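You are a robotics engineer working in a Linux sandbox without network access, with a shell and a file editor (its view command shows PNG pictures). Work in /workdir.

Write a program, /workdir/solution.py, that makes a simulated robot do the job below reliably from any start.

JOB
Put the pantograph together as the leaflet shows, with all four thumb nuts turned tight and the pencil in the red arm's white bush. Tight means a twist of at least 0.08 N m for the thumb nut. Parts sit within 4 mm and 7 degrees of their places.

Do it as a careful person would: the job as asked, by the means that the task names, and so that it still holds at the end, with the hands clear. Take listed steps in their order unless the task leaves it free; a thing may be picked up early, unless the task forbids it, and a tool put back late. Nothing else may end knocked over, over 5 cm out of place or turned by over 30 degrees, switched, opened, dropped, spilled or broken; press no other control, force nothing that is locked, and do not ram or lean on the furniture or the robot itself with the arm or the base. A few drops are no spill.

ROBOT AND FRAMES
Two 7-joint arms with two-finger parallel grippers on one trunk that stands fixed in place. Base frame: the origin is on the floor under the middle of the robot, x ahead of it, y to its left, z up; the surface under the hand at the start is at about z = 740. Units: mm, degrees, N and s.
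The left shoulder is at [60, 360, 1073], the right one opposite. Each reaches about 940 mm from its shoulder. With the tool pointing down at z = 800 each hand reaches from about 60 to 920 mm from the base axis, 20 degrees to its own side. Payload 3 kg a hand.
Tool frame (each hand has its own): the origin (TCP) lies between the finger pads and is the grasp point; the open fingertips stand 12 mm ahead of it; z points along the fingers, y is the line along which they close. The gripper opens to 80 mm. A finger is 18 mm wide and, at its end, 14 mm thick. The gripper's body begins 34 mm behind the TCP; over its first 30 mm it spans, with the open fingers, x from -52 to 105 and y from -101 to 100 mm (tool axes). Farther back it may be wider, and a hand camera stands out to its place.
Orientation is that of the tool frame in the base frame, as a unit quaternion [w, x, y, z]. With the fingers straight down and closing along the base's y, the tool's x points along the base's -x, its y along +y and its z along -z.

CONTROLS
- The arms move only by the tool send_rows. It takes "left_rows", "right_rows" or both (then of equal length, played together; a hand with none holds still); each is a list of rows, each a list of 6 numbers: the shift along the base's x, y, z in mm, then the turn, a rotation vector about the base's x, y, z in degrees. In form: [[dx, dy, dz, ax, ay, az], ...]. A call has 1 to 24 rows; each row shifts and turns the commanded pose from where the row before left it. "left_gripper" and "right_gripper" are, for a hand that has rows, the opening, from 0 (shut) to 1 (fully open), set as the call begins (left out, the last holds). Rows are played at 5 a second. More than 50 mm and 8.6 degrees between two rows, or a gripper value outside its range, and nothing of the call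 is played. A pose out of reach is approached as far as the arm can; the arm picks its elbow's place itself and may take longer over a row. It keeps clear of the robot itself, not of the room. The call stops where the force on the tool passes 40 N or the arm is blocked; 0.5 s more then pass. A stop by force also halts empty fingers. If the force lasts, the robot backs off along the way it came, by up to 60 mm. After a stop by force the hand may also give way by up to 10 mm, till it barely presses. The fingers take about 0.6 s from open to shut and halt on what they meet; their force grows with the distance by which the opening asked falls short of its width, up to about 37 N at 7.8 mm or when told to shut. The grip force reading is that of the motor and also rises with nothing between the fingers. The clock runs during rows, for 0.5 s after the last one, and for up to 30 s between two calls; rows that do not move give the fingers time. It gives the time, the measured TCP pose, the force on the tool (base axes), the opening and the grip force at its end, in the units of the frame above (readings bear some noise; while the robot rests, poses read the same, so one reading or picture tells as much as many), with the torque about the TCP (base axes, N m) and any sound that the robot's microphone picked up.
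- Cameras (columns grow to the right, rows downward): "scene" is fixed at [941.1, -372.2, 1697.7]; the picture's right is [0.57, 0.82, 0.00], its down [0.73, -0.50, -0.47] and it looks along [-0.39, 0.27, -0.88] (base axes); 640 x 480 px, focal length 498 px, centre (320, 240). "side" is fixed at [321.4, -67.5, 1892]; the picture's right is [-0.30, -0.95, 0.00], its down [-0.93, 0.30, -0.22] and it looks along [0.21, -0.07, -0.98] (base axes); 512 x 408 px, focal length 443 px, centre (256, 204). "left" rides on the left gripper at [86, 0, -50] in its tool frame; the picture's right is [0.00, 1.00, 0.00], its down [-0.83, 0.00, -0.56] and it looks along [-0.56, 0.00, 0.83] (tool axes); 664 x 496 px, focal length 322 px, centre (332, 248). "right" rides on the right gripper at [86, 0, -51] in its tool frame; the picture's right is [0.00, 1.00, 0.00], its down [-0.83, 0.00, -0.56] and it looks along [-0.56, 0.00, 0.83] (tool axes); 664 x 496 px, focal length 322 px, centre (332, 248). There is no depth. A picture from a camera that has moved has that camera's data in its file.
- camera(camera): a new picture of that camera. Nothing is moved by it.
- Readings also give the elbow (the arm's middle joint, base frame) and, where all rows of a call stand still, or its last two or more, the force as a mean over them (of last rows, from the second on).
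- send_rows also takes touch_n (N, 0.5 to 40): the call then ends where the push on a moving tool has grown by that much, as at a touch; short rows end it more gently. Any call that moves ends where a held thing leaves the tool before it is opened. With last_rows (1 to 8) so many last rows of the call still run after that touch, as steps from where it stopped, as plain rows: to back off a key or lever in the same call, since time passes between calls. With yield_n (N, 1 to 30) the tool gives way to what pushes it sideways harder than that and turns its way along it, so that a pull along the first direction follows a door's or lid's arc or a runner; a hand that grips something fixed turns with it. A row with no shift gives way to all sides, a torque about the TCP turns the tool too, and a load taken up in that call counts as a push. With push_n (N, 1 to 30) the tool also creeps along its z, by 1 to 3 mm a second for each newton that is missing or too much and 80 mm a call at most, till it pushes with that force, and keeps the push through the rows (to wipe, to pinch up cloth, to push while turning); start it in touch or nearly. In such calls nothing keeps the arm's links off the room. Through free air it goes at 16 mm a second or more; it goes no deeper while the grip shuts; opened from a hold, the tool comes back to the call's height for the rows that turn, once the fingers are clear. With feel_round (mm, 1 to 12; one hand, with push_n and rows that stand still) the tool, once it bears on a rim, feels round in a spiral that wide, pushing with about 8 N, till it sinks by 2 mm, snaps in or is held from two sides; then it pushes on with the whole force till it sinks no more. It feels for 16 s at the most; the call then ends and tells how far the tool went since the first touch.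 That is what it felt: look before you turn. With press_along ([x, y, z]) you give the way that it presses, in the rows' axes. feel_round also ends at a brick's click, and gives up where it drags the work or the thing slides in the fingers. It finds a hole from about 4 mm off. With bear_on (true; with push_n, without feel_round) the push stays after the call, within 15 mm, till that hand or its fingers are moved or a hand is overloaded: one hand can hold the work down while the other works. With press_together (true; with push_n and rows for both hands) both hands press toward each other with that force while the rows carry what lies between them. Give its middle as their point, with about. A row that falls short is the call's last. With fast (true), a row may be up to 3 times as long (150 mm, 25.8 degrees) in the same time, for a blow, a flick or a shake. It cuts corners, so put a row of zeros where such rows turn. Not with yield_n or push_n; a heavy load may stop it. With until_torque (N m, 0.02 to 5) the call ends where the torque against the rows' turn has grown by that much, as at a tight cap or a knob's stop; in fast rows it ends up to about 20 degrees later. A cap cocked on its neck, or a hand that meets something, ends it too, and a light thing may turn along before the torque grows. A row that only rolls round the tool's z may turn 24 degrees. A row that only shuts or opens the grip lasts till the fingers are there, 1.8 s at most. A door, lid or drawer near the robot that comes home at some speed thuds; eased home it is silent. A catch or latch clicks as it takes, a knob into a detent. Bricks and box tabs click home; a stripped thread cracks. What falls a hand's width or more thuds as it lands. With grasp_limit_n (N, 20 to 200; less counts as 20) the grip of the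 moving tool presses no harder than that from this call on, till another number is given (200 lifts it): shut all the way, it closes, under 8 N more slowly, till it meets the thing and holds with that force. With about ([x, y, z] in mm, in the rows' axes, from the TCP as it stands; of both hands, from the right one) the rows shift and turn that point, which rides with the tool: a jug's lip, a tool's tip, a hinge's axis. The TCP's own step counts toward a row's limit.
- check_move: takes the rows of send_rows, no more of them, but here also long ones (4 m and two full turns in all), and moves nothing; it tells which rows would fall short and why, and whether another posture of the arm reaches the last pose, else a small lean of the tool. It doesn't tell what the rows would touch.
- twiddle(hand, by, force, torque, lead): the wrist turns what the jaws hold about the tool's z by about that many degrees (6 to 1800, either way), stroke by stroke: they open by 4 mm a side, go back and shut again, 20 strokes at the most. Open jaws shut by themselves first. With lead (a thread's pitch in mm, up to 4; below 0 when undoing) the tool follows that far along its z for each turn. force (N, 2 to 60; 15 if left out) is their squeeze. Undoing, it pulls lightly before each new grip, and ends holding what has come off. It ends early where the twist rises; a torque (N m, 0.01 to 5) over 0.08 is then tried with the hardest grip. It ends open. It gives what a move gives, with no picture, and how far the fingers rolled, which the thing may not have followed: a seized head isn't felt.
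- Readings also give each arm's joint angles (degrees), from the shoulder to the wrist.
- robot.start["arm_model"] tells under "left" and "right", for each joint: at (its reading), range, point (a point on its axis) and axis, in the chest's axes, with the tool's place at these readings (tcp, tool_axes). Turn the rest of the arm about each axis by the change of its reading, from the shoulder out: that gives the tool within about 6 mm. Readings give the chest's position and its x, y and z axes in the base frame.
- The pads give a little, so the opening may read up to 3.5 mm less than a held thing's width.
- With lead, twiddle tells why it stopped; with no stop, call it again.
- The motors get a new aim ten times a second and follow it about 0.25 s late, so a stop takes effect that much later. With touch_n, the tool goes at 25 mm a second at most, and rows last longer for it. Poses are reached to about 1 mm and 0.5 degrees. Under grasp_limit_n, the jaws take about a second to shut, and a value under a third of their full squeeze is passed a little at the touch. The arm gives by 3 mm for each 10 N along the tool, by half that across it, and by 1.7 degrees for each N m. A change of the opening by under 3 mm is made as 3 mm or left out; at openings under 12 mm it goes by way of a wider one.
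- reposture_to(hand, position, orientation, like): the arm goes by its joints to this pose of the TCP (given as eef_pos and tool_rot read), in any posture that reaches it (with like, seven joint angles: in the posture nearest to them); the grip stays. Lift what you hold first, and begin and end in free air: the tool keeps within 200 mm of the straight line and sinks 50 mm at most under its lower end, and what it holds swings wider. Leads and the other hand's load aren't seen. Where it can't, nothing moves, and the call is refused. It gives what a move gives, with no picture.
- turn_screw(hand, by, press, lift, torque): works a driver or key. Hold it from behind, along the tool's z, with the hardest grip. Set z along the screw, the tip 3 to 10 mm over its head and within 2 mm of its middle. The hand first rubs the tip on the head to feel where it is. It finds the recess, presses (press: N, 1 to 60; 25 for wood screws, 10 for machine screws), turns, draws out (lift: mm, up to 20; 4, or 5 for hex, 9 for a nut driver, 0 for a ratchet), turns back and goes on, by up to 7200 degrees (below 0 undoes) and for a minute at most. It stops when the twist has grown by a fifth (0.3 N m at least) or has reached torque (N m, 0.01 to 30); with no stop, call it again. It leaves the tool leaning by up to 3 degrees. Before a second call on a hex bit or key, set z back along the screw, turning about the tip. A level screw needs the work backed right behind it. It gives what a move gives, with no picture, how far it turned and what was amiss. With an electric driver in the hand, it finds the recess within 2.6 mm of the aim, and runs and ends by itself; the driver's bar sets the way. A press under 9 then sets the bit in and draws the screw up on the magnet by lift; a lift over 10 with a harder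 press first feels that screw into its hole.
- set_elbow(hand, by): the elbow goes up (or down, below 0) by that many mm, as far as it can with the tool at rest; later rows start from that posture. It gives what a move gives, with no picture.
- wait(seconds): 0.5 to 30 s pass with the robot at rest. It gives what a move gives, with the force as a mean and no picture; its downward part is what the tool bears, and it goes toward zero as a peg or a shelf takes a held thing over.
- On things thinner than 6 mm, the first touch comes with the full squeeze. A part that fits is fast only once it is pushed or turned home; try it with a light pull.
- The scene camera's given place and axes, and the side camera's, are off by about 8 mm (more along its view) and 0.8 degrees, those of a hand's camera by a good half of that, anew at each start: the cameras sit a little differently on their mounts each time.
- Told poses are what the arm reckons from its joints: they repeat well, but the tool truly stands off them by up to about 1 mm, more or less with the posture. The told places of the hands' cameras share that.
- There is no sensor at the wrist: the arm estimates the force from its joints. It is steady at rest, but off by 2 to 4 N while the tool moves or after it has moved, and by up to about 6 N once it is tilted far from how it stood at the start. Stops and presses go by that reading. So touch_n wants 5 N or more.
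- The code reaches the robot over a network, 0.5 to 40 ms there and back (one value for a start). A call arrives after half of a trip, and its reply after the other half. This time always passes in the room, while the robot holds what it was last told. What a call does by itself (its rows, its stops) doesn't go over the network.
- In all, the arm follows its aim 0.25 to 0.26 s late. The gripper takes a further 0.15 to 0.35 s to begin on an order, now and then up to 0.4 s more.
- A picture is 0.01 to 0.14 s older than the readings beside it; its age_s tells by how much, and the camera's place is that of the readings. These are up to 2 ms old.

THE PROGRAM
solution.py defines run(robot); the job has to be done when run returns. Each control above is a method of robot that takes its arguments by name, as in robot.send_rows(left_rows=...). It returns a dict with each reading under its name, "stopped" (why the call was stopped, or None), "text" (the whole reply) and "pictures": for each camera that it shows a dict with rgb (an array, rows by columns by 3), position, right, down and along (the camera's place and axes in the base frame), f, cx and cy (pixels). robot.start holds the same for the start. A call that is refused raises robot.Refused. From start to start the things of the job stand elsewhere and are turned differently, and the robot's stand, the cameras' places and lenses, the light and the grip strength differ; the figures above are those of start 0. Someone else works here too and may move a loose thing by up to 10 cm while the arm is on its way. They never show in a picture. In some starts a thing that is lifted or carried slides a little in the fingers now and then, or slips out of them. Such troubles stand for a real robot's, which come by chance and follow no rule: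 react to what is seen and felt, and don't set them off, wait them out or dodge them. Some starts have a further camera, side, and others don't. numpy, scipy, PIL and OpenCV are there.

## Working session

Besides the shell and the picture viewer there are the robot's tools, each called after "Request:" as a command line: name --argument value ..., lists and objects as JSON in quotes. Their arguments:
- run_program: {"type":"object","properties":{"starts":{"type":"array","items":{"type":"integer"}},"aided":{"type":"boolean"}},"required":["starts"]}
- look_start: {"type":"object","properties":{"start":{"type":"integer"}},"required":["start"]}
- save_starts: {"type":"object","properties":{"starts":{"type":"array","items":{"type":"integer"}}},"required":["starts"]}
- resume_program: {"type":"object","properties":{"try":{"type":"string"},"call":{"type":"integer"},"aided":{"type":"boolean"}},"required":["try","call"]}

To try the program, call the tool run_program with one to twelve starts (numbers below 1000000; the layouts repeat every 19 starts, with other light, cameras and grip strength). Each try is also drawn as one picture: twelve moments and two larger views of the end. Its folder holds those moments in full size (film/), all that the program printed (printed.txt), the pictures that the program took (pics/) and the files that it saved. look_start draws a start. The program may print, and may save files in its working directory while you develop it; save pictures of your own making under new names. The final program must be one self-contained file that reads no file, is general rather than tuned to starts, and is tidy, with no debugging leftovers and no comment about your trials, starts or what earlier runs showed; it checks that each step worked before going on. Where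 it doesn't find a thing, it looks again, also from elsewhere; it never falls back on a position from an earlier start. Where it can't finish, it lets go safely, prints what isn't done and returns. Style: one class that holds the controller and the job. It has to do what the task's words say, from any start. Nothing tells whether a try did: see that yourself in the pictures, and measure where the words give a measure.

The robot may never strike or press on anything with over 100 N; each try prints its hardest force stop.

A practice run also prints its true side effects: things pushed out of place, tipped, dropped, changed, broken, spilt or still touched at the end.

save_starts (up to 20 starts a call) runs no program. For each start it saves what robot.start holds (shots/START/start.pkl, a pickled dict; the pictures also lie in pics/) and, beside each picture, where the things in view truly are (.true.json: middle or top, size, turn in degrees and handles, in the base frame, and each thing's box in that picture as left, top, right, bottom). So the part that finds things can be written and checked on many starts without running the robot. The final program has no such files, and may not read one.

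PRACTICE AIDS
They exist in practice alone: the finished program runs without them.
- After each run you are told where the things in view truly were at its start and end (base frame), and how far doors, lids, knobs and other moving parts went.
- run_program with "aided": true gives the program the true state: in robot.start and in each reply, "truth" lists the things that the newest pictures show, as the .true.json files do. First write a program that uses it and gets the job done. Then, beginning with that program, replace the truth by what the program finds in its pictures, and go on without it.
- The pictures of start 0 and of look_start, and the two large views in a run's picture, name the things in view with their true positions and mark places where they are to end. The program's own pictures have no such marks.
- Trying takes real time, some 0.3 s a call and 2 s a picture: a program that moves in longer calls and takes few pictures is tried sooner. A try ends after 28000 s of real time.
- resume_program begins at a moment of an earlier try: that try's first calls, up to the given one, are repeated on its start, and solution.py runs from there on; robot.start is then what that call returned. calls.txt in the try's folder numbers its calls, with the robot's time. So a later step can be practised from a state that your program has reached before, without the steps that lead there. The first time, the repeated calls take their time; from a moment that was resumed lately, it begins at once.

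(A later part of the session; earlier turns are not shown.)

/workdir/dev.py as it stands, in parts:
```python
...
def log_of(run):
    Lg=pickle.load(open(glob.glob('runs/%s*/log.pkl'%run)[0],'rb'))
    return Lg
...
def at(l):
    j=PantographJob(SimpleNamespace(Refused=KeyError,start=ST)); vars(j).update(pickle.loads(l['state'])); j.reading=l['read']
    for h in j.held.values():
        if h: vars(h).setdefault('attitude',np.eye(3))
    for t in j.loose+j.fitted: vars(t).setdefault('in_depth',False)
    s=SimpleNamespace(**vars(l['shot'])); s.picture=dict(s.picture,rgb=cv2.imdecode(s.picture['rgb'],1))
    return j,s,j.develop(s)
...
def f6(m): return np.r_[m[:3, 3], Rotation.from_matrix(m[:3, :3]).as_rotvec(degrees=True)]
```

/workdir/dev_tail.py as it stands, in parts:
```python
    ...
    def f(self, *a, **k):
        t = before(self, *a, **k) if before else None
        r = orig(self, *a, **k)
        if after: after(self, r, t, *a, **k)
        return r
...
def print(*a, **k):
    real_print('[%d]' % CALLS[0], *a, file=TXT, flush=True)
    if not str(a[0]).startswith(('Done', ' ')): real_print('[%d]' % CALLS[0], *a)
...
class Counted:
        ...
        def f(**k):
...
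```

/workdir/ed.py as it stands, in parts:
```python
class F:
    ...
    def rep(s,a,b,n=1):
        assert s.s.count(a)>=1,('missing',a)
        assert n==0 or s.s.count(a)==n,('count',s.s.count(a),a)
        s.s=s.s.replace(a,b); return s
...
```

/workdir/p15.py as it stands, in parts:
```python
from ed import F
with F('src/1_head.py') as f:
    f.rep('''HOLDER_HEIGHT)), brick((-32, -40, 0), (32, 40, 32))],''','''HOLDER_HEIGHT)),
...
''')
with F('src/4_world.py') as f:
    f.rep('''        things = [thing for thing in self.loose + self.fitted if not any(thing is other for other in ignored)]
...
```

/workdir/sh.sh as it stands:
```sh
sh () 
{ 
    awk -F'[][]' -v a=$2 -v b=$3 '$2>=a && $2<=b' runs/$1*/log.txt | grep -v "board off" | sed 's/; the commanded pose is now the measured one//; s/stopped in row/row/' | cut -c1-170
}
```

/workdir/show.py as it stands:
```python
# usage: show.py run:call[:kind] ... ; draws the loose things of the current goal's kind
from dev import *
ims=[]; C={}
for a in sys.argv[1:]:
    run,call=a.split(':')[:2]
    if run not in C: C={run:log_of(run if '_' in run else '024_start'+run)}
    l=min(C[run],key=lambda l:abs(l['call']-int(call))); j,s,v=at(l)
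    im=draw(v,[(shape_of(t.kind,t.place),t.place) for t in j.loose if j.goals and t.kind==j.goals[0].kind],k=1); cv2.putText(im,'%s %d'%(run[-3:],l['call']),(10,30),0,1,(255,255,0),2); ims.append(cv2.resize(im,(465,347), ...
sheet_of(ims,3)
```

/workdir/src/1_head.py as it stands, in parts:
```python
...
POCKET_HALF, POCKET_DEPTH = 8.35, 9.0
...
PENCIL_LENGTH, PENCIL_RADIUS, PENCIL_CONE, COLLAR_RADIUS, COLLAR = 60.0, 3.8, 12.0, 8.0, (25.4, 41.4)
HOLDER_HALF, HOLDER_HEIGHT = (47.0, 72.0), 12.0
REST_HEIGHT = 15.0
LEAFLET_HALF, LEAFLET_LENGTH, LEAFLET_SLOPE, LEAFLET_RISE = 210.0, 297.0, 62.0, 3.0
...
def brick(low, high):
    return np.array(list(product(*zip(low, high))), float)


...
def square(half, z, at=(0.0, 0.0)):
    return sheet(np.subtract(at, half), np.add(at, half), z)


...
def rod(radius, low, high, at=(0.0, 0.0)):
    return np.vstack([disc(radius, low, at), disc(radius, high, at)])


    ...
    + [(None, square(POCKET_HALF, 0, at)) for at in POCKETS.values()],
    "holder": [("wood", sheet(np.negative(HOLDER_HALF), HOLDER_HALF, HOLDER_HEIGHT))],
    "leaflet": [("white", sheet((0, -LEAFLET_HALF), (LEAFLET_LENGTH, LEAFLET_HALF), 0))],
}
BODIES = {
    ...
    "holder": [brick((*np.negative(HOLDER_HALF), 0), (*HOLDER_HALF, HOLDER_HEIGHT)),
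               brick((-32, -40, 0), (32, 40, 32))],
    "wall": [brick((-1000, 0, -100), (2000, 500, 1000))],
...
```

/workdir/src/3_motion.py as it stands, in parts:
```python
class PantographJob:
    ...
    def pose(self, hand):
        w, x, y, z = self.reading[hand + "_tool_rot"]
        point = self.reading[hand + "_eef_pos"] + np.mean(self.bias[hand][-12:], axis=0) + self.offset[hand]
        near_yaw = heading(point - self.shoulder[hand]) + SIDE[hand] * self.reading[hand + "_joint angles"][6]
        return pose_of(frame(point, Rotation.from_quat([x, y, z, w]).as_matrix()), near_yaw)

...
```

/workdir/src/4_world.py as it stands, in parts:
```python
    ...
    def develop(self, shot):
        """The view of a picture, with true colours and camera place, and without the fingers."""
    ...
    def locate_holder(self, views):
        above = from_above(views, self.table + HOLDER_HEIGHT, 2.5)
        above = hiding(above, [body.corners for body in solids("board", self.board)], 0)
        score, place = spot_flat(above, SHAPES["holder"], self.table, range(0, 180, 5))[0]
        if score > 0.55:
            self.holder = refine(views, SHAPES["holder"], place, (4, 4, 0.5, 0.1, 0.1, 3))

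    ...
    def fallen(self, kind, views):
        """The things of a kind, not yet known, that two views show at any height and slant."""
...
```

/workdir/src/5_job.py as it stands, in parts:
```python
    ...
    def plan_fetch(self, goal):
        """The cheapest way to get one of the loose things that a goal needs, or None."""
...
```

View /workdir/view/m.png

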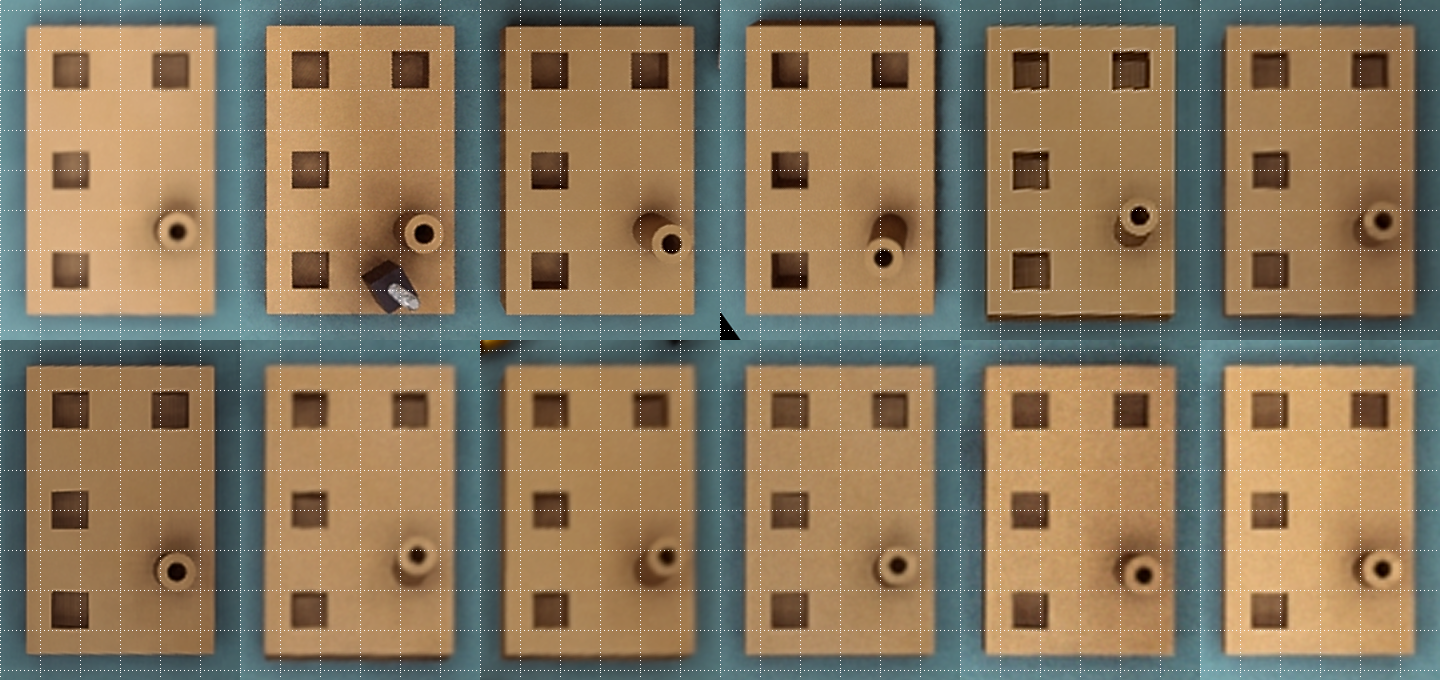

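```bash
cd /workdir; cat src/2_vision.py
```

```text
# ---------------------------------------------------------------------- pictures

def table_tint(pictures):
    """The colour cast of a camera, from the table's colour in its pictures."""
    logs = np.log(np.vstack([cv2.blur(rgb, (5, 5))[::6, ::6].reshape(-1, 3) for rgb in pictures]) + 4.0)
    tints = -np.diff(logs, axis=1)[logs[:, 1] > np.log(40)]
    warm, yellow = np.median(tints[tints[:, 0] < np.percentile(tints[:, 0], 5) + 0.1], axis=0) - TABLE_TINT
    return np.exp([warm, 0.0, -yellow])


def feature_maps(rgb):
    """How much each pixel has of each colour, and its edge as a vector of twice its angle."""
    logs = np.log(cv2.GaussianBlur(rgb, (0, 0), 0.8) + 4)
    warm, yellow, light = logs[..., 0] - logs[..., 1], logs[..., 1] - logs[..., 2], np.exp(logs[..., 0])
    grey = ramp(warm, -0.2, -0.1) * ramp(warm, 0.45, 0.3) * ramp(yellow, 0.25, 0.15)
    wood = ramp(yellow, 0.18, 0.3) * ramp(yellow, 0.95, 0.75) * ramp(warm, 0.0, 0.08) * ramp(warm, 0.7, 0.55)
    glare = ramp(light, 190, 215) * ramp(yellow - 5 * np.abs(warm) + 0.3, 0.2, 0.4) * ramp(yellow, 0.1, 0.2)
    dx, dy = (cv2.Sobel(logs, -1, *order, scale=1 / 8) for order in ((1, 0), (0, 1)))
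    strength = (dx ** 2 + dy ** 2).sum(-1) + 0.006
    return {"table": ramp(warm, -0.1, -0.22), "grey": grey, "wood": wood,
            "black": ramp(warm, -0.06, 0.06) * ramp(warm, 0.75, 0.55) * ramp(yellow, 0.3, 0.18) * ramp(light, 150, 110),
            "white": grey * ramp(warm, 0.2, 0.12) * ramp(light, 80, 120),
            "pale": wood * ramp(warm - 0.6 * yellow, 0.1, 0.02),
            "brass": np.maximum(ramp(yellow, 0.7, 0.95) * ramp(warm, 0.8, 0.6), glare),
            "red": ramp(warm, 0.5, 0.8) * ramp(yellow, 0.6, 0.4),
            "cos": (dx ** 2 - dy ** 2).sum(-1) / strength, "sin": 2 * (dx * dy).sum(-1) / strength}


def make_view(rgb, camera, focal, centre, seen):
    """A picture with its camera's frame; seen marks the pixels that may be used."""
    rgb = rgb.astype(np.float32)
    return SimpleNamespace(rgb=rgb, camera=camera, focal=focal, centre=np.array(centre), seen=seen,
                           maps=feature_maps(rgb))


def altered(record, **changes):
    return SimpleNamespace(**{**vars(record), **changes})


def project(view, points):
    """Pixels of points; those behind the camera land far outside the picture."""
    local = (points - view.camera[:3, 3]) @ view.camera[:3, :3]
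    return view.focal * local[..., :2] / np.maximum(local[..., 2:], 1.0) + view.centre


def lift(view, pixels, point, normal=UP):
    """The points of a plane that these pixels show."""
    slopes = (pixels - view.centre) / view.focal
    rays = np.concatenate([slopes, np.ones_like(slopes[..., :1])], -1) @ view.camera[:3, :3].T
    return view.camera[:3, 3] + rays * ((point - view.camera[:3, 3]) @ normal / (rays @ normal))[..., None]


def sample(image, pixels):
    return map_coordinates(image, [pixels[..., 1], pixels[..., 0]], order=1, output=np.float32)


def hiding(view, bodies, margin=2):
    """The view without what these convex bodies cover."""
    seen = view.seen.copy()
    for corners in bodies:
        dense = np.linspace(corners[:, None], corners[None], 6).reshape(-1, 3) if len(corners) <= 8 else corners
        ahead = dense[(dense - view.camera[:3, 3]) @ view.camera[:3, 2] > 8]
        if len(ahead) > 2:
            hull = cv2.convexHull(np.round(project(view, ahead)).astype(np.int32))
            cv2.fillConvexPoly(seen, hull, 0)
            cv2.polylines(seen, [hull], True, 0, 2 * margin + 1)
    return altered(view, seen=seen)


def from_above(views, level, step):
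    """The work area at one height, put together from several views as if seen from far above."""
    (left, top), (right, bottom) = WORK_AREA
    xs, ys = np.arange(left, right, step), np.arange(bottom, top, -step)
    grid = np.stack(np.broadcast_arrays(xs, ys[:, None], level), -1)
    total, count = 0.0, 0.0
    for view in views:
        pixels = project(view, grid).astype(np.float32)
        weight = cv2.remap(view.seen, pixels, None, cv2.INTER_NEAREST)[..., None].astype(np.float32)
        total = total + weight * cv2.remap(view.rgb, pixels, None, cv2.INTER_LINEAR, borderMode=cv2.BORDER_REPLICATE)
        count = count + weight
    camera = frame([left, bottom, level + 1e6], np.diag([1.0, -1.0, -1.0]))
    return make_view(total / np.maximum(count, 1), camera, 1e6 / step, (0, 0),
                     cv2.erode((count[..., 0] > 0).astype(np.uint8), np.ones((5, 5))))


def facing(shape, eye):
    """The parts of a shape, less the flat ones that are turned away from an eye."""
    sight = eye - shape[0][1][0]
    return [(colour, corners) for colour, corners in shape
            if np.ptp(corners[:, 2]) > 0 or np.cross(*np.diff(corners[:3], axis=0)) @ sight >= 0] or shape


def outline(view, shape, place, spacing=2.0):
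    """Points along the rims of a shape's parts, with pixels and outward normals, less those it hides itself."""
    rims, eye = [], carry(inv(place), view.camera[:3, 3])
    for colour, corners in facing(shape, eye):
        hull = None
        if np.ptp(corners[:, 2]) > 0:
            hull = project(view, carry(place, corners)).astype(np.float32)
            order = cv2.convexHull(hull, returnPoints=False)[:, 0]
            corners, hull = corners[order], hull[order]
        loop = np.vstack([corners, corners[:1]])
        lengths = np.r_[0, np.cumsum(norm(np.diff(loop, axis=0), axis=1))]
        count = int(np.clip(lengths[-1] / spacing, 12, 300))
        stations = (np.arange(count) + 0.5) * lengths[-1] / count
        points, ahead = (np.stack([np.interp(s, lengths, c) for c in loop.T], -1) for s in (stations, stations + 0.05))
        middle = corners.mean(0)
        pixels, ahead, inner = project(view, carry(place, [points, ahead, points + 0.01 * (middle - points)]))
        normals = unit(ahead - pixels) @ [[0, 1], [-1, 0]]
        normals *= np.sign(((pixels - inner) * normals).sum(1, keepdims=True))
        rims.append(SimpleNamespace(colour=colour, points=points, pixels=pixels, normals=normals, hull=hull,
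                                    depth=norm(middle - eye)))
    for rim, other in product(rims, rims):
        if rim.hull is not None and other.hull is not None and other.depth < rim.depth:
            sides = np.roll(other.hull, -1, axis=0) - other.hull
            offsets = rim.pixels[:, None] - other.hull
            crossing = sides[:, 0] * offsets[..., 1] - sides[:, 1] * offsets[..., 0]
            keep = (crossing.min(1) < 0) & (crossing.max(1) > 0)
            rim.points, rim.pixels, rim.normals = rim.points[keep], rim.pixels[keep], rim.normals[keep]
    return rims


def response(view, rims, reach, gap=2.0):
    """How well the rims match colours and edges, for each shift of up to reach pixels (columns, rows)."""
    reach, size = np.broadcast_to(reach, 2), np.array(view.seen.shape[::-1])
    marks, total = {}, 0.0
    for rim in rims:
        shown = ((rim.pixels >= 0) & (rim.pixels < size)).all(1)
        pixels, normals = rim.pixels[shown], rim.normals[shown]
        if len(pixels):
            total += np.sqrt(len(pixels))
            share = np.ones(len(pixels)) / np.sqrt(len(pixels)) / (2 if rim.colour else 1)
            marks.setdefault("cos", []).append(np.c_[pixels, share * (2 * normals[:, 0] ** 2 - 1)])
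            marks.setdefault("sin", []).append(np.c_[pixels, share * 2 * normals.prod(1)])
            for side in (-1, 1) if rim.colour else ():
                marks.setdefault(rim.colour, []).append(np.c_[pixels + side * gap * normals, -side * share])
    scores = np.zeros(2 * reach[::-1] + 1, np.float32)
    for name, rows in marks.items():
        spots, weights = np.round(np.vstack(rows)[:, :2]).astype(int), np.vstack(rows)[:, 2]
        kernel = np.zeros(np.ptp(spots, axis=0)[::-1] + 1, np.float32)
        np.add.at(kernel, tuple((spots - spots.min(0)).T[::-1]), weights / total)
        low, high = spots.min(0) - reach, spots.max(0) + reach + 1
        start, end = np.maximum(low, 0), np.minimum(high, size)
        inside = np.s_[start[1]:end[1], start[0]:end[0]]
        window = np.pad(view.maps[name][inside] * view.seen[inside], np.c_[start - low, high - end][::-1])
        scores += cv2.matchTemplate(window, kernel, cv2.TM_CCORR)
    return scores


def slid(view, shape, place, shift, normal=UP):
    """The frame moved in a plane so that the shape's picture shifts by so many pixels."""
    middle = carry(place, shape[0][1].mean(0))
    return frame(lift(view, project(view, middle) + shift, middle, normal) - middle) @ place


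def align(view, shape, places, reach, normal=UP):
    """The score and frame of the best match of a shape near any of these frames."""
    matches = []
    for place in places:
        scores = response(view, outline(view, shape, place), reach)
        _, score, _, spot = cv2.minMaxLoc(cv2.GaussianBlur(scores, (3, 3), 0))
        matches.append((score, slid(view, shape, place, np.subtract(spot, reach), normal)))
    return max(matches, key=lambda match: match[0])


def spot_flat(above, shape, level, yaws, count=1):
    """The scores and frames of the best matches of a flat shape in a view from above."""
    reach = np.array(above.seen.shape[::-1]) // 2
    places = [frame(lift(above, reach, level * UP), turn_z(yaw)) for yaw in yaws]
    scores = np.array([response(above, outline(above, shape, place, 5.0), reach, 1.5) for place in places])
    best = scores.max(0)
    rows, columns = np.nonzero(best == maximum_filter(best, 9))
    top = np.argsort(-best[rows, columns])[:count]
    return [(best[row, column], slid(above, shape, places[scores[:, row, column].argmax()], (column, row) - reach))
            for row, column in zip(rows[top], columns[top])]


def edge_matches(view, shape, place, reach):
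    """The rim points that have an edge within reach pixels, those edges' pixels and the normals."""
    rims = outline(view, shape, place, 1.5)
    points, pixels, normals = (np.vstack([getattr(rim, name) for rim in rims])
                               for name in ("points", "pixels", "normals"))
    steps = np.arange(-reach - 1.25, reach + 1.3, 0.5)
    lines = pixels[:, None] + steps[:, None] * normals[:, None]
    usable = sample(view.seen, lines).min(1) > 0.99
    points, pixels, normals, lines = points[usable], pixels[usable], normals[usable], lines[usable]
    beside = (normals @ [[0, 1], [-1, 0]])[:, None]
    profile = np.stack([sum(sample(view.rgb[..., channel], lines + k * beside) for k in (-1, 0, 1)) / 3
                        for channel in range(3)], -1)
    slope, offsets = norm(profile[:, 3:] - profile[:, :-3], axis=-1), steps[3:] - 0.75
    peaks = (slope[:, 1:-1] >= slope[:, :-2]) & (slope[:, 1:-1] > slope[:, 2:]) & (slope[:, 1:-1] > 7)
    best = (peaks * slope[:, 1:-1] / (1 + (offsets[1:-1] / reach) ** 2)).argmax(1) + 1
    before, at, after = (slope[np.arange(len(best)), best + k] for k in (-1, 0, 1))
    offset = offsets[best] + 0.25 * (before - after) / np.minimum(before - 2 * at + after, -1e-6)
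    found = peaks.any(1)
    return points[found], (pixels + offset[:, None] * normals)[found], normals[found]


def misfit(view, place, matches):
    points, pixels, normals = matches
    return ((project(view, carry(place, points)) - pixels) * normals).sum(1)


def softened(errors, scale):
    """Errors reshaped so that outliers count little in a least squares fit."""
    return np.sign(errors) * scale * np.sqrt(np.log1p((errors / scale) ** 2))


def refine(views, shape, start, give, axes=np.eye(3), reaches=(4, 2.5, 1.5)):
    """Fits a shape's frame to the edges; give is how far it may be off in each shift and turn."""
    step, give = np.zeros(6), np.array(give, float)
    for reach in reaches:
        matches = [edge_matches(view, shape, nudged(start, step, axes), reach) for view in views]

        def errors(step):
            place = nudged(start, step, axes)
            return np.concatenate([softened(misfit(view, place, found), reach / 3)
                                   for view, found in zip(views, matches)] + [step / give])

        step = least_squares(errors, step, x_scale=give, max_nfev=8, ftol=1e-4).x
    return nudged(start, step, axes)


def calibrate(near_views, far_views, board):
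    """Fits the board's frame and a hand camera's true place on its mount; also gives the error in pixels."""
    shape, give = SHAPES["board"], np.array([20, 20, 5, 0.05, 0.05, 5, 10, 10, 15, 1, 1, 1])
    guesses = [nudged(board, np.array([0, 0, z, 0, 0, 0])) for z in range(-21, 22, 3)]
    matches = []
    for view in near_views:
        place = refine([view], shape, align(view, shape, guesses, 45)[1], (3, 3, 3, 1, 1, 1), reaches=(8, 5, 3, 2))
        matches.append(edge_matches(view, shape, place, 2))

    def posed(step):
        mount = nudged(np.eye(4), step[6:])
        return [altered(view, camera=view.told @ mount) for view in near_views + far_views], nudged(board, step[:6])

    def errors(step, scale):
        views, place = posed(step)
        return np.concatenate([softened(misfit(view, place, found), scale)
                               for view, found in zip(views, matches)] + [step / give])

    step = np.zeros(12)
    for scale, reach in ((5, 2.5), (1, 6), (3, 4), (1, 2.5), (0.6, 2.5)):
        step = least_squares(errors, step, x_scale=give, args=(scale,), max_nfev=15, ftol=1e-4).x
        views, place = posed(step)
        matches = [edge_matches(view, shape, place, reach) for view in views]
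    return place, nudged(np.eye(4), step[6:]), np.median(np.abs(errors(step, 5)))


def table_top(view, margin=0):
    """The pixels within the table's outline, by so many pixels at least."""
    bare = cv2.erode((view.maps["table"] * view.seen > 0.5).astype(np.uint8), np.ones((5, 5)))
    top = np.zeros_like(bare)
    if bare.any():
        cv2.fillConvexPoly(top, cv2.convexHull(cv2.findNonZero(bare)), 1)
    return cv2.erode(top, np.ones((2 * margin + 1, 2 * margin + 1)))


def blobs(view, colour):
    """The middles and radii, in pixels, of the patches of a colour."""
    patch = cv2.morphologyEx((view.maps[colour] * view.seen > 0.5).astype(np.uint8), cv2.MORPH_OPEN, np.ones((2, 2)))
    patch = cv2.morphologyEx(patch, cv2.MORPH_CLOSE, np.ones((3, 3)))
    cv2.drawContours(patch, cv2.findContours(patch, cv2.RETR_EXTERNAL, cv2.CHAIN_APPROX_SIMPLE)[0], -1, 1, cv2.FILLED)
    depth = cv2.GaussianBlur(cv2.distanceTransform(patch, cv2.DIST_L2, 5), (0, 0), 1.0)
    peaks, found = np.nonzero((depth > 1.5) & (depth == maximum_filter(depth, 7))), []
    for row, column in sorted(zip(*peaks), key=lambda at: -depth[at]):
        if all(norm(spot - (column, row)) > 1.3 * radius for spot, radius in found):
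            found.append((np.array([column, row], float), depth[row, column]))
    return found


def shows(view, point, margin=10):
    """Whether a point lies in the picture, by so many pixels at least."""
    pixel = project(view, point)
    return bool((pixel > margin).all() and (pixel < np.array(view.seen.shape[::-1]) - margin).all())


def match_score(view, shape, place, reach=1):
    return float(response(view, outline(view, shape, place), reach).max())


def lying(point, along):
    """The frames of a thing that lies in any direction, with this point so far along its axis."""
    return [frame(point, turn_z(yaw) @ turn([0, -90, 0])) @ frame(-along * UP) for yaw in range(0, 360, 15)]


def middle_of(kind, place):
    return carry(place, BODIES[kind][0].mean(0))


def distinct(things):
    """Of things that would take up the same room, only the first of the highest score."""
    kept = []
    for thing in sorted(things, key=lambda thing: -thing.score):
        if not any(overlap(thing, other) for other in kept):
            kept.append(thing)
    return kept


def overlap(one, other, margin=3.0):
    return min(distance_to(body, middle_of(a.kind, a.place)[None])[0]
               for a, b in ((one, other), (other, one)) for body in solids(b.kind, b.place)) < margin


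def shown_part(view, shape, place):
    """The share of a shape's outline that is in the picture and not covered."""
    return float(sample(view.seen, np.vstack([rim.pixels for rim in outline(view, shape, place)])).mean())


def clearly_seen(view, things):
    """The things that match well and lie wholly in a view."""
    return distinct([thing for thing in things if thing.score > LEAST_SCORE[thing.kind]
                     and shown_part(view, SHAPES[thing.kind], thing.place) > 0.93])


def upper_face(kind, place):
    """The middle of an arm's upper face, and a vector across it that stops short of its rims."""
    if is_on_edge(kind, place):
        return np.array([0, ARM_HALF * np.sign(place[2, 1]), ARM_THICKNESS / 2]), (ARM_THICKNESS / 2 - 1) * UP
    return ARM_THICKNESS * UP, np.array([0, ARM_HALF - 1, 0])


def arm_score(view, kind, place):
    """The match of an arm, held down by the worst match of its ends and holes."""
    shape, (middle, across) = shape_of(kind, place), upper_face(kind, place)
    ends = [(None, np.array([middle + (end + x, 0, 0) + y * across for x, y in square(1, 0)[:, :2] * (0.01, 1)]))
            for end in np.array([-1, 1]) * (ARM_HOLES[kind][-1] + ARM_END)]
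    parts = [match_score(view, [part], place, 2) for part in shape + ends if shown_part(view, [part], place) > 0.9]
    return min(match_score(view, shape, place), min(parts, default=1) + 0.2) - (0 if shape[0][0] else 0.26)


def coloured_part(view, kind, place):
    """The share of an arm's middle line, between its holes, that shows the arm's colour."""
    points = [(x + step, 0, 0) for x in ARM_HOLES[kind][:-1] for step in np.linspace(12, LINK - 12, 20)]
    pixels = project(view, carry(place, points + upper_face(kind, place)[0]))
    seen = sample(view.seen, pixels)
    return float(sample(view.maps[SHAPES[kind][0][0]], pixels) @ seen / max(seen.sum(), 1))


def is_wrong_way(view, place):
    """Whether a close view shows a nut's hub where its flat face should be, or the other way round."""
    eye = carry(inv(place), view.camera[:3, 3])
    if norm(eye) > 220 or abs(unit(eye)[2]) < 0.6:
        return False
    rings = np.array([disc(radius, NUT_HEIGHT if eye[2] > 0 else HUB_HEIGHT) for radius in np.linspace(5, 10.2, 5)])
    light = cv2.GaussianBlur(view.rgb[..., 0] + view.rgb[..., 1], (0, 0), 0.7)
    steps = np.diff(np.log(sample(light, project(view, carry(place, rings))) + 8), axis=0)
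    return (np.percentile(np.abs(steps).max(0), 75) > 0.2) == (eye[2] > 0)


def score_of(view, kind, place):
    """How well a thing matches a view; a stud matches no better than its block."""
    if kind in ARM_HOLES:
        return min(arm_score(view, kind, place), coloured_part(view, kind, place) - 0.3)
    if kind == "nut" and is_wrong_way(view, place):
        return 0.0
    return min(match_score(view, shape, place) for shape in [SHAPES[kind]] + [SHAPES[kind][:1]] * (kind == "stud"))


def small_guesses(kind, views, table):
    """For each patch of its colour that two views agree on, the frames that a small thing may have there."""
    colour, along = ("black", BLOCK_HEIGHT / 2) if kind == "stud" else ("brass", NUT_HEIGHT / 2)
    to_middle = frame(-(np.mean(COLLAR) if kind == "pencil" else along) * UP)
    attitudes = [turn_z(yaw) @ turn([0, -tilt, 0]) for tilt, yaw in product(RESTING_TILTS[kind], range(0, 360, 20))]
    others = np.array([pixel for pixel, _ in blobs(views[1], colour)] + [(-1e3, -1e3)])
    for pixel, radius in blobs(views[0], colour):
        ray = np.array([lift(views[0], pixel, (table + height) * UP) for height in range(4, 64)])
        gaps = norm(project(views[1], ray)[:, None] - others, axis=2).min(1)
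        point = ray[gaps.argmin()]
        if gaps.min() < radius and 3 < radius * norm(point - views[0].camera[:3, 3]) / views[0].focal < 20:
            yield [frame(point, attitude) @ to_middle for attitude in attitudes]


def bar_shapes(kind, attitude):
    """What an arm looks like from above; on edge it shows more or less of its side."""
    colour, half = "red" if kind == "red arm" else None, ARM_HOLES[kind][-1] + ARM_END
    if not is_on_edge(kind, attitude):
        return [[(colour, BODIES[kind][0])] + SHAPES[kind][1:]]
    return [[(colour, sheet((-half, -width), (half, width), ARM_THICKNESS))]
            + [(None, sheet((end - 0.01, 1 - width), (end + 0.01, width - 1), ARM_THICKNESS)) for end in (-half, half)]
            for width in (4, 6.5, 9.5)]


def bars(kind, view, table, attitude):
    """The level frames of the bars in a view that look most like an arm in some attitude."""
    yaws = range(0, 360 if kind == "red arm" and not is_on_edge(kind, attitude) else 180, 2)
    found = []
    for level in table + np.array([4, 16, 30]):
        above = from_above([view], level + ARM_THICKNESS, 2.5)
        found += [match for shape in bar_shapes(kind, attitude) for match in spot_flat(above, shape, level, yaws, 25)]
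    kept = []
    for _, place in sorted(found, key=lambda match: -match[0]):
        is_new = all(norm(project(view, place[:3, 3]) - project(view, other[:3, 3])) > 10 for other in kept)
        if is_new and any(coloured_part(view, kind, place @ frame((0, y, 0))) > 0.6 for y in (0, -7, 7)):
            kept.append(place)
    return kept[:16 if is_on_edge(kind, attitude) else 8]


def arm_guesses(kind, view, table):
    """For each bar in a view that may be an arm, flat or on edge, its frames with the ends at any heights."""
    half = ARM_HOLES[kind][-1]
    for attitude in (np.eye(4), ON_EDGE):
        for bar in bars(kind, view, table, attitude):
            pixels, frames = project(view, carry(bar, [(-half, 0, 0), (half, 0, 0)])), []
            for heights in product(range(0, 61, 10), repeat=2):
                first, last = (lift(view, pixel, (table + height) * UP) for pixel, height in zip(pixels, heights))
                pitch = np.degrees(np.arcsin(unit(last - first)[2]))
                if abs(pitch) < 30:
                    axes = turn_z(heading(last - first)) @ turn([0, -pitch, 0])
                    frames.append(frame((first + last) / 2, axes) @ attitude)
            yield frames


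def fit_in_depth(kind, views, guesses):
    """The thing near any of these frames that suits two views best, free in height and slant."""
    shape, reach = shape_of(kind, guesses[0]), 16 if kind in ARM_HOLES else 5
    if kind in ARM_HOLES and not is_on_edge(kind, guesses[0]):
        shape = [(shape[0][0], top_of(kind))] + shape[1:]
    matches = [align(views[0], shape, [guess], reach) for guess in guesses]
    matches.sort(key=lambda match: -match[0] - match_score(views[1], shape, match[1], 6))
    places = [refine(views, shape, place, (4, 4, 4, 8, 8, 8), reaches=(6, 4, 2.5, 1.5)) for _, place in matches[:3]]
    return max((thing_at(kind, place, np.mean([score_of(view, kind, place) for view in views]), True)
                for place in places), key=lambda thing: thing.score)
```

```bash
cd /workdir; cat ed.py; python - <<'E'
from ed import F
with F('src/1_head.py') as f:
    f.rep('HOLDER_HALF, HOLDER_HEIGHT = (47.0, 72.0), 12.0\n','HOLDER_HALF, HOLDER_HEIGHT, HOLDER_POST = (47.0, 72.0), 12.0, (25.0, -30.0)\nHOLDER_POCKETS = ((-25.0, -50.0), (-25.0, 0.0), (-25.0, 50.0), (25.0, 50.0))\n')
    f.rep('''HOLDER_HALF, HOLDER_HEIGHT))],
    "leaflet"''','''HOLDER_HALF, HOLDER_HEIGHT))]
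    + [(None, square(POCKET_HALF, HOLDER_HEIGHT, at)) for at in HOLDER_POCKETS],
    "leaflet"''')
    f.rep('''               brick((-32, -40, 0), (32, 40, 32))],''','''               rod(11, 0, 32, HOLDER_POST)],''')
with F('src/4_world.py') as f:
    f.rep('''SHAPES["holder"], self.table, range(0, 180, 5))[0]
        if score > 0.55:''','''SHAPES["holder"], self.table, range(0, 360, 5))[0]
        print('holder',round(score,2),f6(place).round())
        if score > 0.4:''')
E
cat > t52.py <<'E'
from dev import *
import glob
for run in sorted(glob.glob('runs/025*'))+sorted(glob.glob('runs/018*')):
    L=log_of(run[5:])
    for l in L[12:22]:
        j,s,v=at(l)
        if j.holder is not None: break
    old=j.holder
    views=[j.develop(at(l)[1]) for l in L[:5]]
    j.holder=None; j.locate_holder(views)
    print(run, None if j.holder is None else f6(inv(old)@j.holder).round(1))
E
python t52.py
```

```text
class F:
    def __init__(s,p): s.p='/workdir/'+p; s.s=open(s.p).read()
    def rep(s,a,b,n=1):
        assert s.s.count(a)>=1,('missing',a)
        assert n==0 or s.s.count(a)==n,('count',s.s.count(a),a)
        s.s=s.s.replace(a,b); return s
    def cut(s,a,b,new):
        i=s.s.index(a); k=s.s.index(b,i+1) if b else len(s.s); s.s=s.s[:i]+new+s.s[k:]; return s
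    def __enter__(s): return s
    def __exit__(s,t,*a):
        if not t: open(s.p,'w').write(s.s)
holder 0.79 [ 615. -345.  740.    0.    0.    0.]
runs/025_start146 [-0.   0.   0.1 -0.   0.  -0. ]
holder 0.8 [ 663. -245.  739.    0.    0.    0.]
runs/025_start147 [-0. -0.  0.  0. -0. -0.]
holder 0.77 [ 565. -345.  741.    0.    0.    0.]
runs/025_start148 [-0.   0.   0.1 -0.  -0.  -0. ]
holder 0.79 [ 615. -193.  739.    0.    0.    0.]
runs/025_start149 [-0.1 -0.   0.1 -0.  -0.  -0. ]
holder 0.76 [ 515. -145.  739.    0.    0.    0.]
runs/025_start150 [ 0.  0.  0. -0. -0. -0.]
holder 0.8 [ 565. -195.  740.    0.    0.    0.]
runs/025_start151 [-0.  0.  0.  0. -0. -0.]
holder 0.8 [ 613. -345.  740.    0.    0.    0.]
runs/025_start152 [-0.  -0.   0.1 -0.  -0.   0. ]
holder 0.78 [ 515. -145.  739.    0.    0.    0.]
runs/025_start153 [-0.  0.  0. -0. -0. -0.]
holder 0.74 [ 713. -195.  741.    0.    0.    0.]
runs/025_start154 [ 0.  -0.  -0.1 -0.  -0.   0. ]
holder 0.8 [ 513. -245.  740.    0.    0.    0.]
runs/025_start155 [-0.   0.   0.1 -0.   0.   0. ]
holder 0.8 [ 563. -343.  740.    0.    0.    0.]
runs/025_start156 [-0.  0.  0. -0. -0.  0.]
holder 0.8 [ 563. -295.  739.    0.    0.    0.]
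runs/025_start157 [-0.  -0.   0.1 -0.  -0.   0. ]
holder 0.81 [ 563. -295.  738.    0.    0.    0.]
runs/018_start100 [ 0.  0. -0. -0. -0.  0.]
holder 0.75 [ 690. -335.  740.    0.    0.    0.]
runs/018_start101 [-0.  0.  0. -0. -0. -0.]
holder 0.77 [ 613. -195.  740.    0.    0.    0.]
runs/018_start102 [-0. -0.  0. -0. -0. -0.]
holder 0.76 [ 713. -245.  740.    0.    0.    0.]
runs/018_start103 [-0. -0. -0. -0. -0. -0.]
holder 0.79 [ 665. -295.  740.    0.    0.    0.]
runs/018_start104 [-0.  0.  0. -0. -0. -0.]
holder 0.79 [ 663. -195.  740.    0.    0.    0.]
runs/018_start105 [ 0. -0.  0.  0.  0. -0.]
holder 0.79 [ 563. -195.  740.    0.    0.    0.]
runs/018_start106 [-0.   0.1  0.2  0.   0.  -0. ]
holder 0.8 [ 665. -245.  740.    0.    0.    0.]
runs/018_start109 [-0. -0.  0.  0. -0.  0.]
holder 0.8 [ 615. -193.  741.    0.    0.    0.]
runs/018_start111 [ 0.  0.  0. -0. -0. -0.]
holder 0.82 [ 513. -145.  739.    0.    0.    0.]
runs/018_start112 [-0.  0.  0. -0. -0.  0.]
holder 0.79 [ 615. -345.  740.    0.    0.    0.]
runs/018_start95 [ 0.  0. -0. -0. -0. -0.]
holder 0.8 [ 515. -143.  740.    0.    0.    0.]
runs/018_start96 [ 0.  0. -0. -0.  0.  0.]
```

```bash
cd /workdir; python - <<'E'
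from ed import F
with F('src/4_world.py') as f:
    f.rep('''        print('holder',round(score,2),f6(place).round())
        if score > 0.4:''','''        if score > 0.55:''')
E
cat > t53.py <<'E'
from dev import *
L=log_of('025_start147'); ls=[l for l in L if l['call'] in (113,115)]
j,s,v=at(ls[1]); views=[j.develop(at(l)[1]) for l in ls]
j.loose+=j.fallen('stud',views); print([(f6(t.place).round(),t.score) for t in j.loose if t.kind=='stud'])
t=time.time(); p=j.plan_fetch(j.goals[0]); print(time.time()-t, p and (p.hand,p.pose.round(1),p.use,p.width,p.cost))
E
python t53.py; source sh.sh; sh 025_start154 0 900 | grep -n "" | awk -F: '$1>40' | cut -d: -f2- | grep -v "lowered\|closed" | head -70
```

```text
[(array([ 637., -237.,  751.,   47.,  -38.,   83.]), np.float64(0.6882193982601166))]
0.15978550910949707 ('right', array([ 640.8, -263. ,  776.7,    0. ,   -0. ,   96.3]), 'move', 5.8, np.float64(17.924870268255425))
[139]   266s in place [-0.1 -0.   0.2  0.1  0.4  0. ] 0.57
[139] Done: the stud in the near pocket
[141]   269s grasp plain arm left [719.9 515.6 764.4   0.   -0.  -21.7] fit w 18.0 29.0 cost 3.9 score 0.89 J3 7
[146] DROP plain arm [705.1 378.7 834.7  -0.3  -0.  -32. ]
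[148] the long plain arm: the plain arm slipped out of the fingers
[153]   287s FALLEN plain arm [705.8 379.  763.5  -0.9  -3.1 147.5] slant 2 score 0.70
[153]   287s LOOK plain arm [705.  379.  834.6] ((15, -35), (15, 35)) True
[155]   320s grasp plain arm left [705.5 379.1 771.2   0.   -0.  -32.5] fit w 18.0 29.0 cost 5.2 score 1.01 J3 10
[164]   332s grip change [-0.5  0.3  0.2  0.   1.6  0.5] score 0.58 open 17.4
[189]   373s FEEL None
[191]   375s grip change [ 0.3 -0.  -1.4 -0.  -1.4 -0.4] score 0.57 open 17.4
[194]   377s grip change [-0. -0.  0.  0. -0. -0.] score 0.54 open 17.4
[219]   420s FEEL None
[221]   422s grip change [ 0.2  0.  -5.3 -0.  -0.2 -0.1] score 0.53 open 17.4
[224]   425s grip change [-0.4 -0.  -0.2  0.  -0.1  0. ] score 0.52 open 17.4
[249]   467s FEEL None
[251]   469s grip change [ 0.   0.  -0.   0.   0.1  0. ] score 0.53 open 17.4
[252] the long plain arm: the plain arm did not go into its place
[253]   472s set down left
[253] the long plain arm: the plain arm can't be set down
[253]   472s set down left
[253] the long plain arm: the plain arm can't be set down
[253]   472s set down left
[253] the long plain arm: the plain arm can't be set down
[253]   472s set down left
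[253] the long plain arm: the plain arm can't be set down
[253]   472s set down left
[253] the long plain arm: the plain arm can't be set down
[253]   472s set down left
[253] the long plain arm: the plain arm can't be set down
[253]   472s set down left
[257] Not done: the long plain arm
[257] Not done: the lower short arm
[257] Not done: the red arm
[257] Not done: the upper short arm
[257] Not done: the thumb nut on the far stud
[257] Not done: the thumb nut on the left stud
[257] Not done: the thumb nut on the right stud
[257] Not done: the thumb nut on the near stud
[257] Not done: the pencil in the bush
[257] pictures 37 calls 257 real 804
```

```bash
cd /workdir; python show.py 025_start154:141 025_start154:151 025_start154:155 025_start154:164 025_start154:191 025_start154:251
```

```text
(no output)
```

View /workdir/view/m.png

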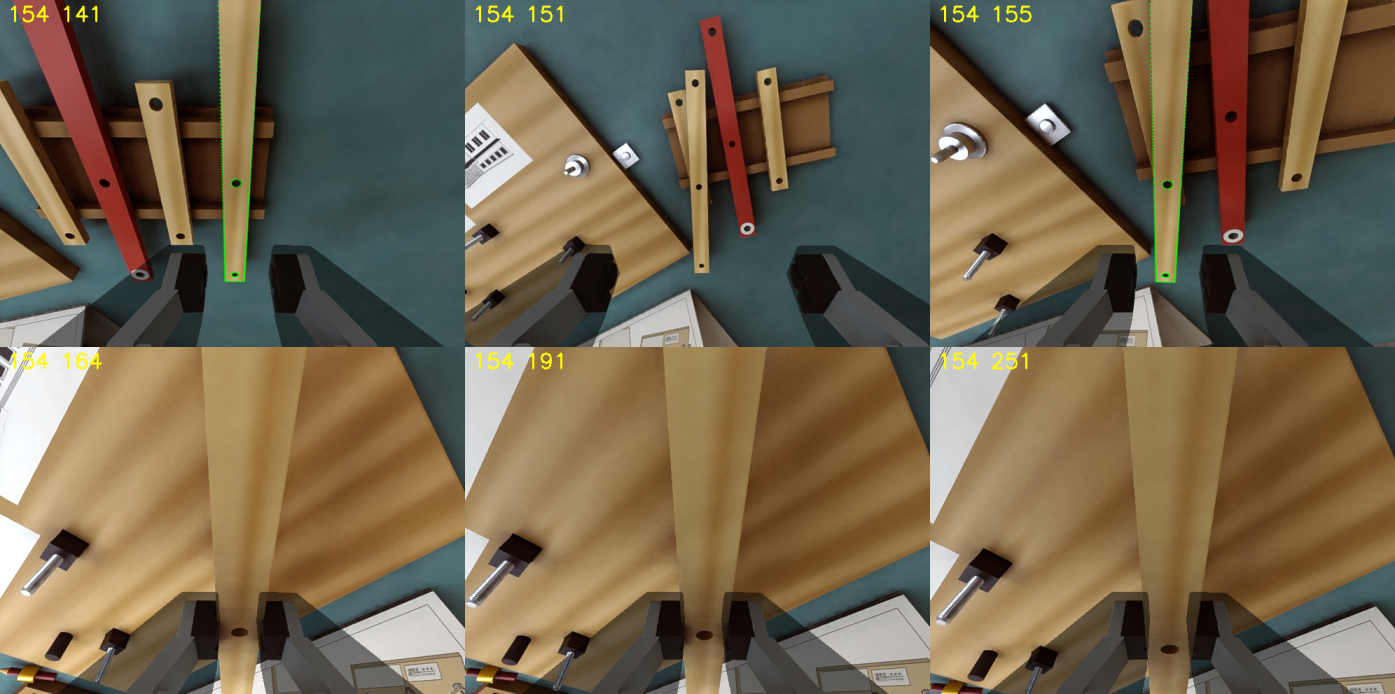

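```bash
cd /workdir; source sh.sh; sh 025_start149 0 900 | awk '/Done: the stud in the near/{p=1} p' | grep -v "closed" | head -60
```

```text
[151] Done: the stud in the near pocket
[154]   276s grasp plain arm left [434.  522.7 763.    0.   -0.   -2.1] fit w 18.0 29.0 cost 3.9 score 0.89 J3 -2
[157]   282s lowered, left 0.7 [ 0.  -0.3  0.   0.  -0.1] F [-0.5, -0.4, 1.0] 
[160] DROP plain arm [475.6 435.6 833.5  -0.1  -0.1 -14. ]
[162] the long plain arm: the plain arm slipped out of the fingers
[167]   295s FALLEN plain arm [478.  435.1 761.3  -0.4  -2.  165.1] slant 1 score 0.69
[167]   295s LOOK plain arm [475.9 435.5 833.6] ((15, -35), (15, 35)) True
[169]   328s grasp plain arm left [477.6 435.1 769.5   0.   -0.  -14.9] fit w 18.0 29.0 cost 7.4 score 1.12 J3 3
[171]   332s lowered, left -0.3 [ 0.1 -0.7  0.2 -0.  -0.1] F [-1.6, 0.3, 1.1] 
[175]   338s grip change [-0.4 -0.4  0.4  0.   0.4  0.4] score 0.57 open 17.5
[181]   344s lowered, left 19.5 [-1.3  0.5  0.1  0.8 -0.1] F [0.2, -1.1, 1.3] row 3 (left h
[187]   350s lowered, left 19.7 [ 1.3 -0.3 -0.2 -0.2 -0. ] F [-0.7, 0.1, 0.2] row 6 (left h
[193]   357s lowered, left 19.6 [ 1.6 -0.2 -0.1  0.4 -0. ] F [-0.5, -0.3, 0.4] row 7 (left h
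[196]   361s lowered, left 19.3 [ 0.6 -0.3  0.1 -0.1 -0. ] F [-1.1, 0.7, 0.0] row 6 (left h
[197]   378s FEEL None
[198]   379s lowered, left 19.5 [ 0.6  0.2 -0.3 -0.4  0.1] F [-0.7, -1.2, 1.1] row 4 (left h
[199]   379s grip change [ 1.3  0.1 -7.3 -0.1  0.3 -0.1] score 0.47 open 17.7
[202]   382s grip change [-1.5 -0.1  0.7 -0.  -1.3 -0.3] score 0.52 open 17.7
[208]   390s lowered, left 23.5 [ 1.8 -0.2 -0.1 -0.4 -0.2] F [-1.1, -0.7, 0.2] row 3 (left h
[214]   396s lowered, left 21.2 [-0.5 -0.  -0.4  0.1  0.2] F [-1.2, 0.3, -0.1] row 5 (left h
[220]   402s lowered, left 21.3 [ 0.3 -0.4 -0.4  0.1 -0.3] F [-0.2, 0.2, 0.8] row 4 (left h
[226]   408s lowered, left 21.2 [ 0.7 -0.2 -0.1 -0.2  0.2] F [0.0, 0.2, 1.0] row 5 (left h
[227]   426s FEEL None
[228]   427s lowered, left 21.2 [ 1.2 -0.5 -0.2 -0.7  0. ] F [-0.2, -0.1, -0.4] row 4 (left h
[229]   427s grip change [ 0.1  0.1 -5.   0.   0.5 -0.1] score 0.48 open 17.7
[232]   430s grip change [-0.1 -0.   0.   0.  -0.   0. ] score 0.46 open 17.7
[238] the long plain arm: the plain arm slipped out of the fingers
[250]   455s FALLEN plain arm [568.7 188.6 753.7   0.    0.  130.7] slant 0 score 0.60
[250]   455s LOOK plain arm [584.9 207.  779.7] ((15, -35), (15, 35)) True
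[252]   476s grasp plain arm left [585.1 169.  767.2   0.   -0.  -49.2] fit w 18.0 29.0 cost 13.1 score 0.95 J3 12
[256]   482s lowered, left 5.0 [0.7 0.1 0.3 0.1 0. ] F [-1.0, -0.6, 1.1] row 6 (left h
[256] the long plain arm: the fingers met something beside the plain arm
[267]   497s FALLEN plain arm [569.1 188.6 753.7  -0.   -0.  130.7] slant 0 score 0.65
[267]   497s LOOK plain arm [568.9 187.9 757.3] ((15, -35), (15, 35)) True
[269]   517s grasp plain arm left [551.9 207.2 767.1   0.   -0.  -49.2] fit w 18.0 29.0 cost 13.6 score 0.76 J3 8
[275]   525s lowered, left 5.0 [ 0.4 -0.2  0.1  0.2  0.3] F [-0.2, 0.2, 0.4] row 7 (left h
[275] the long plain arm: the fingers met something beside the plain arm
[286]   541s FALLEN plain arm [568.8 188.4 753.7  -0.    0.  130.7] slant 0 score 0.65
[286]   541s LOOK plain arm [568.3 188.3 757.5] ((15, -35), (15, 35)) True
[289]   575s grasp plain arm right [584.9 169.8 767.2   0.   -0.  130.8] fit w 18.0 29.0 cost 17.1 score 0.81 J3 17
[292]   580s lowered, left 6.2 [ 0.   0.2 -0.1  0.4  0.1] F [-1.2, -2.5, 0.7] row 8 (right 
[292] the long plain arm: the fingers met something beside the plain arm
[304]   602s FALLEN plain arm [569.  188.5 753.7   0.   -0.  130.7] slant 0 score 0.65
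[304]   602s LOOK plain arm [568.5 188.8 757.5] ((15, -35), (15, 35)) True
[308]   638s grasp plain arm right [551.9 208.1 767.1   0.   -0.  130.7] fit w 18.0 29.0 cost 17.5 score 1.08 J3 20
[311]   643s lowered, left 6.4 [ 0.9  0.3  0.   0.1 -0.3] F [1.0, -0.9, 1.2] row 7 (right 
[311] the long plain arm: the fingers met something beside the plain arm
[324]   666s FALLEN plain arm [569.  188.6 753.7  -0.    0.  130.7] slant 0 score 0.65
[324]   666s LOOK plain arm [568.2 189.2 757.2] ((15, -35), (15, 35)) True
[327]   700s grasp plain arm right [585.1 168.9 767.3   0.   -0.  -49.2] fit w 18.0 29.0 cost 18.0 score 1.02 J3 14
[333]   708s lowered, left 6.1 [ 0.2  0.8  0.2 -0.2  0. ] F [0.4, -2.6, 2.2] row 7 (right 
[333] the long plain arm: the fingers met something beside the plain arm
[345]   730s FALLEN plain arm [568.9 188.4 753.7   0.    0.  130.7] slant 0 score 0.65
[345]   730s LOOK plain arm [568.9 187.8 757.3] ((15, -35), (15, 35)) True
[349]   765s grasp plain arm right [552.4 206.6 767.3   0.   -0.  -49.2] fit w 18.0 29.0 cost 18.7 score 0.76 J3 18
[355]   773s lowered, left 6.2 [-0.3  0.1 -0.   0.3  0.3] F [-1.2, -1.7, 1.4] row 7 (right 
[355] the long plain arm: the fingers met something beside the plain arm
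[358] Not done: the long plain arm
[358] Not done: the lower short arm
[358] Not done: the red arm
```

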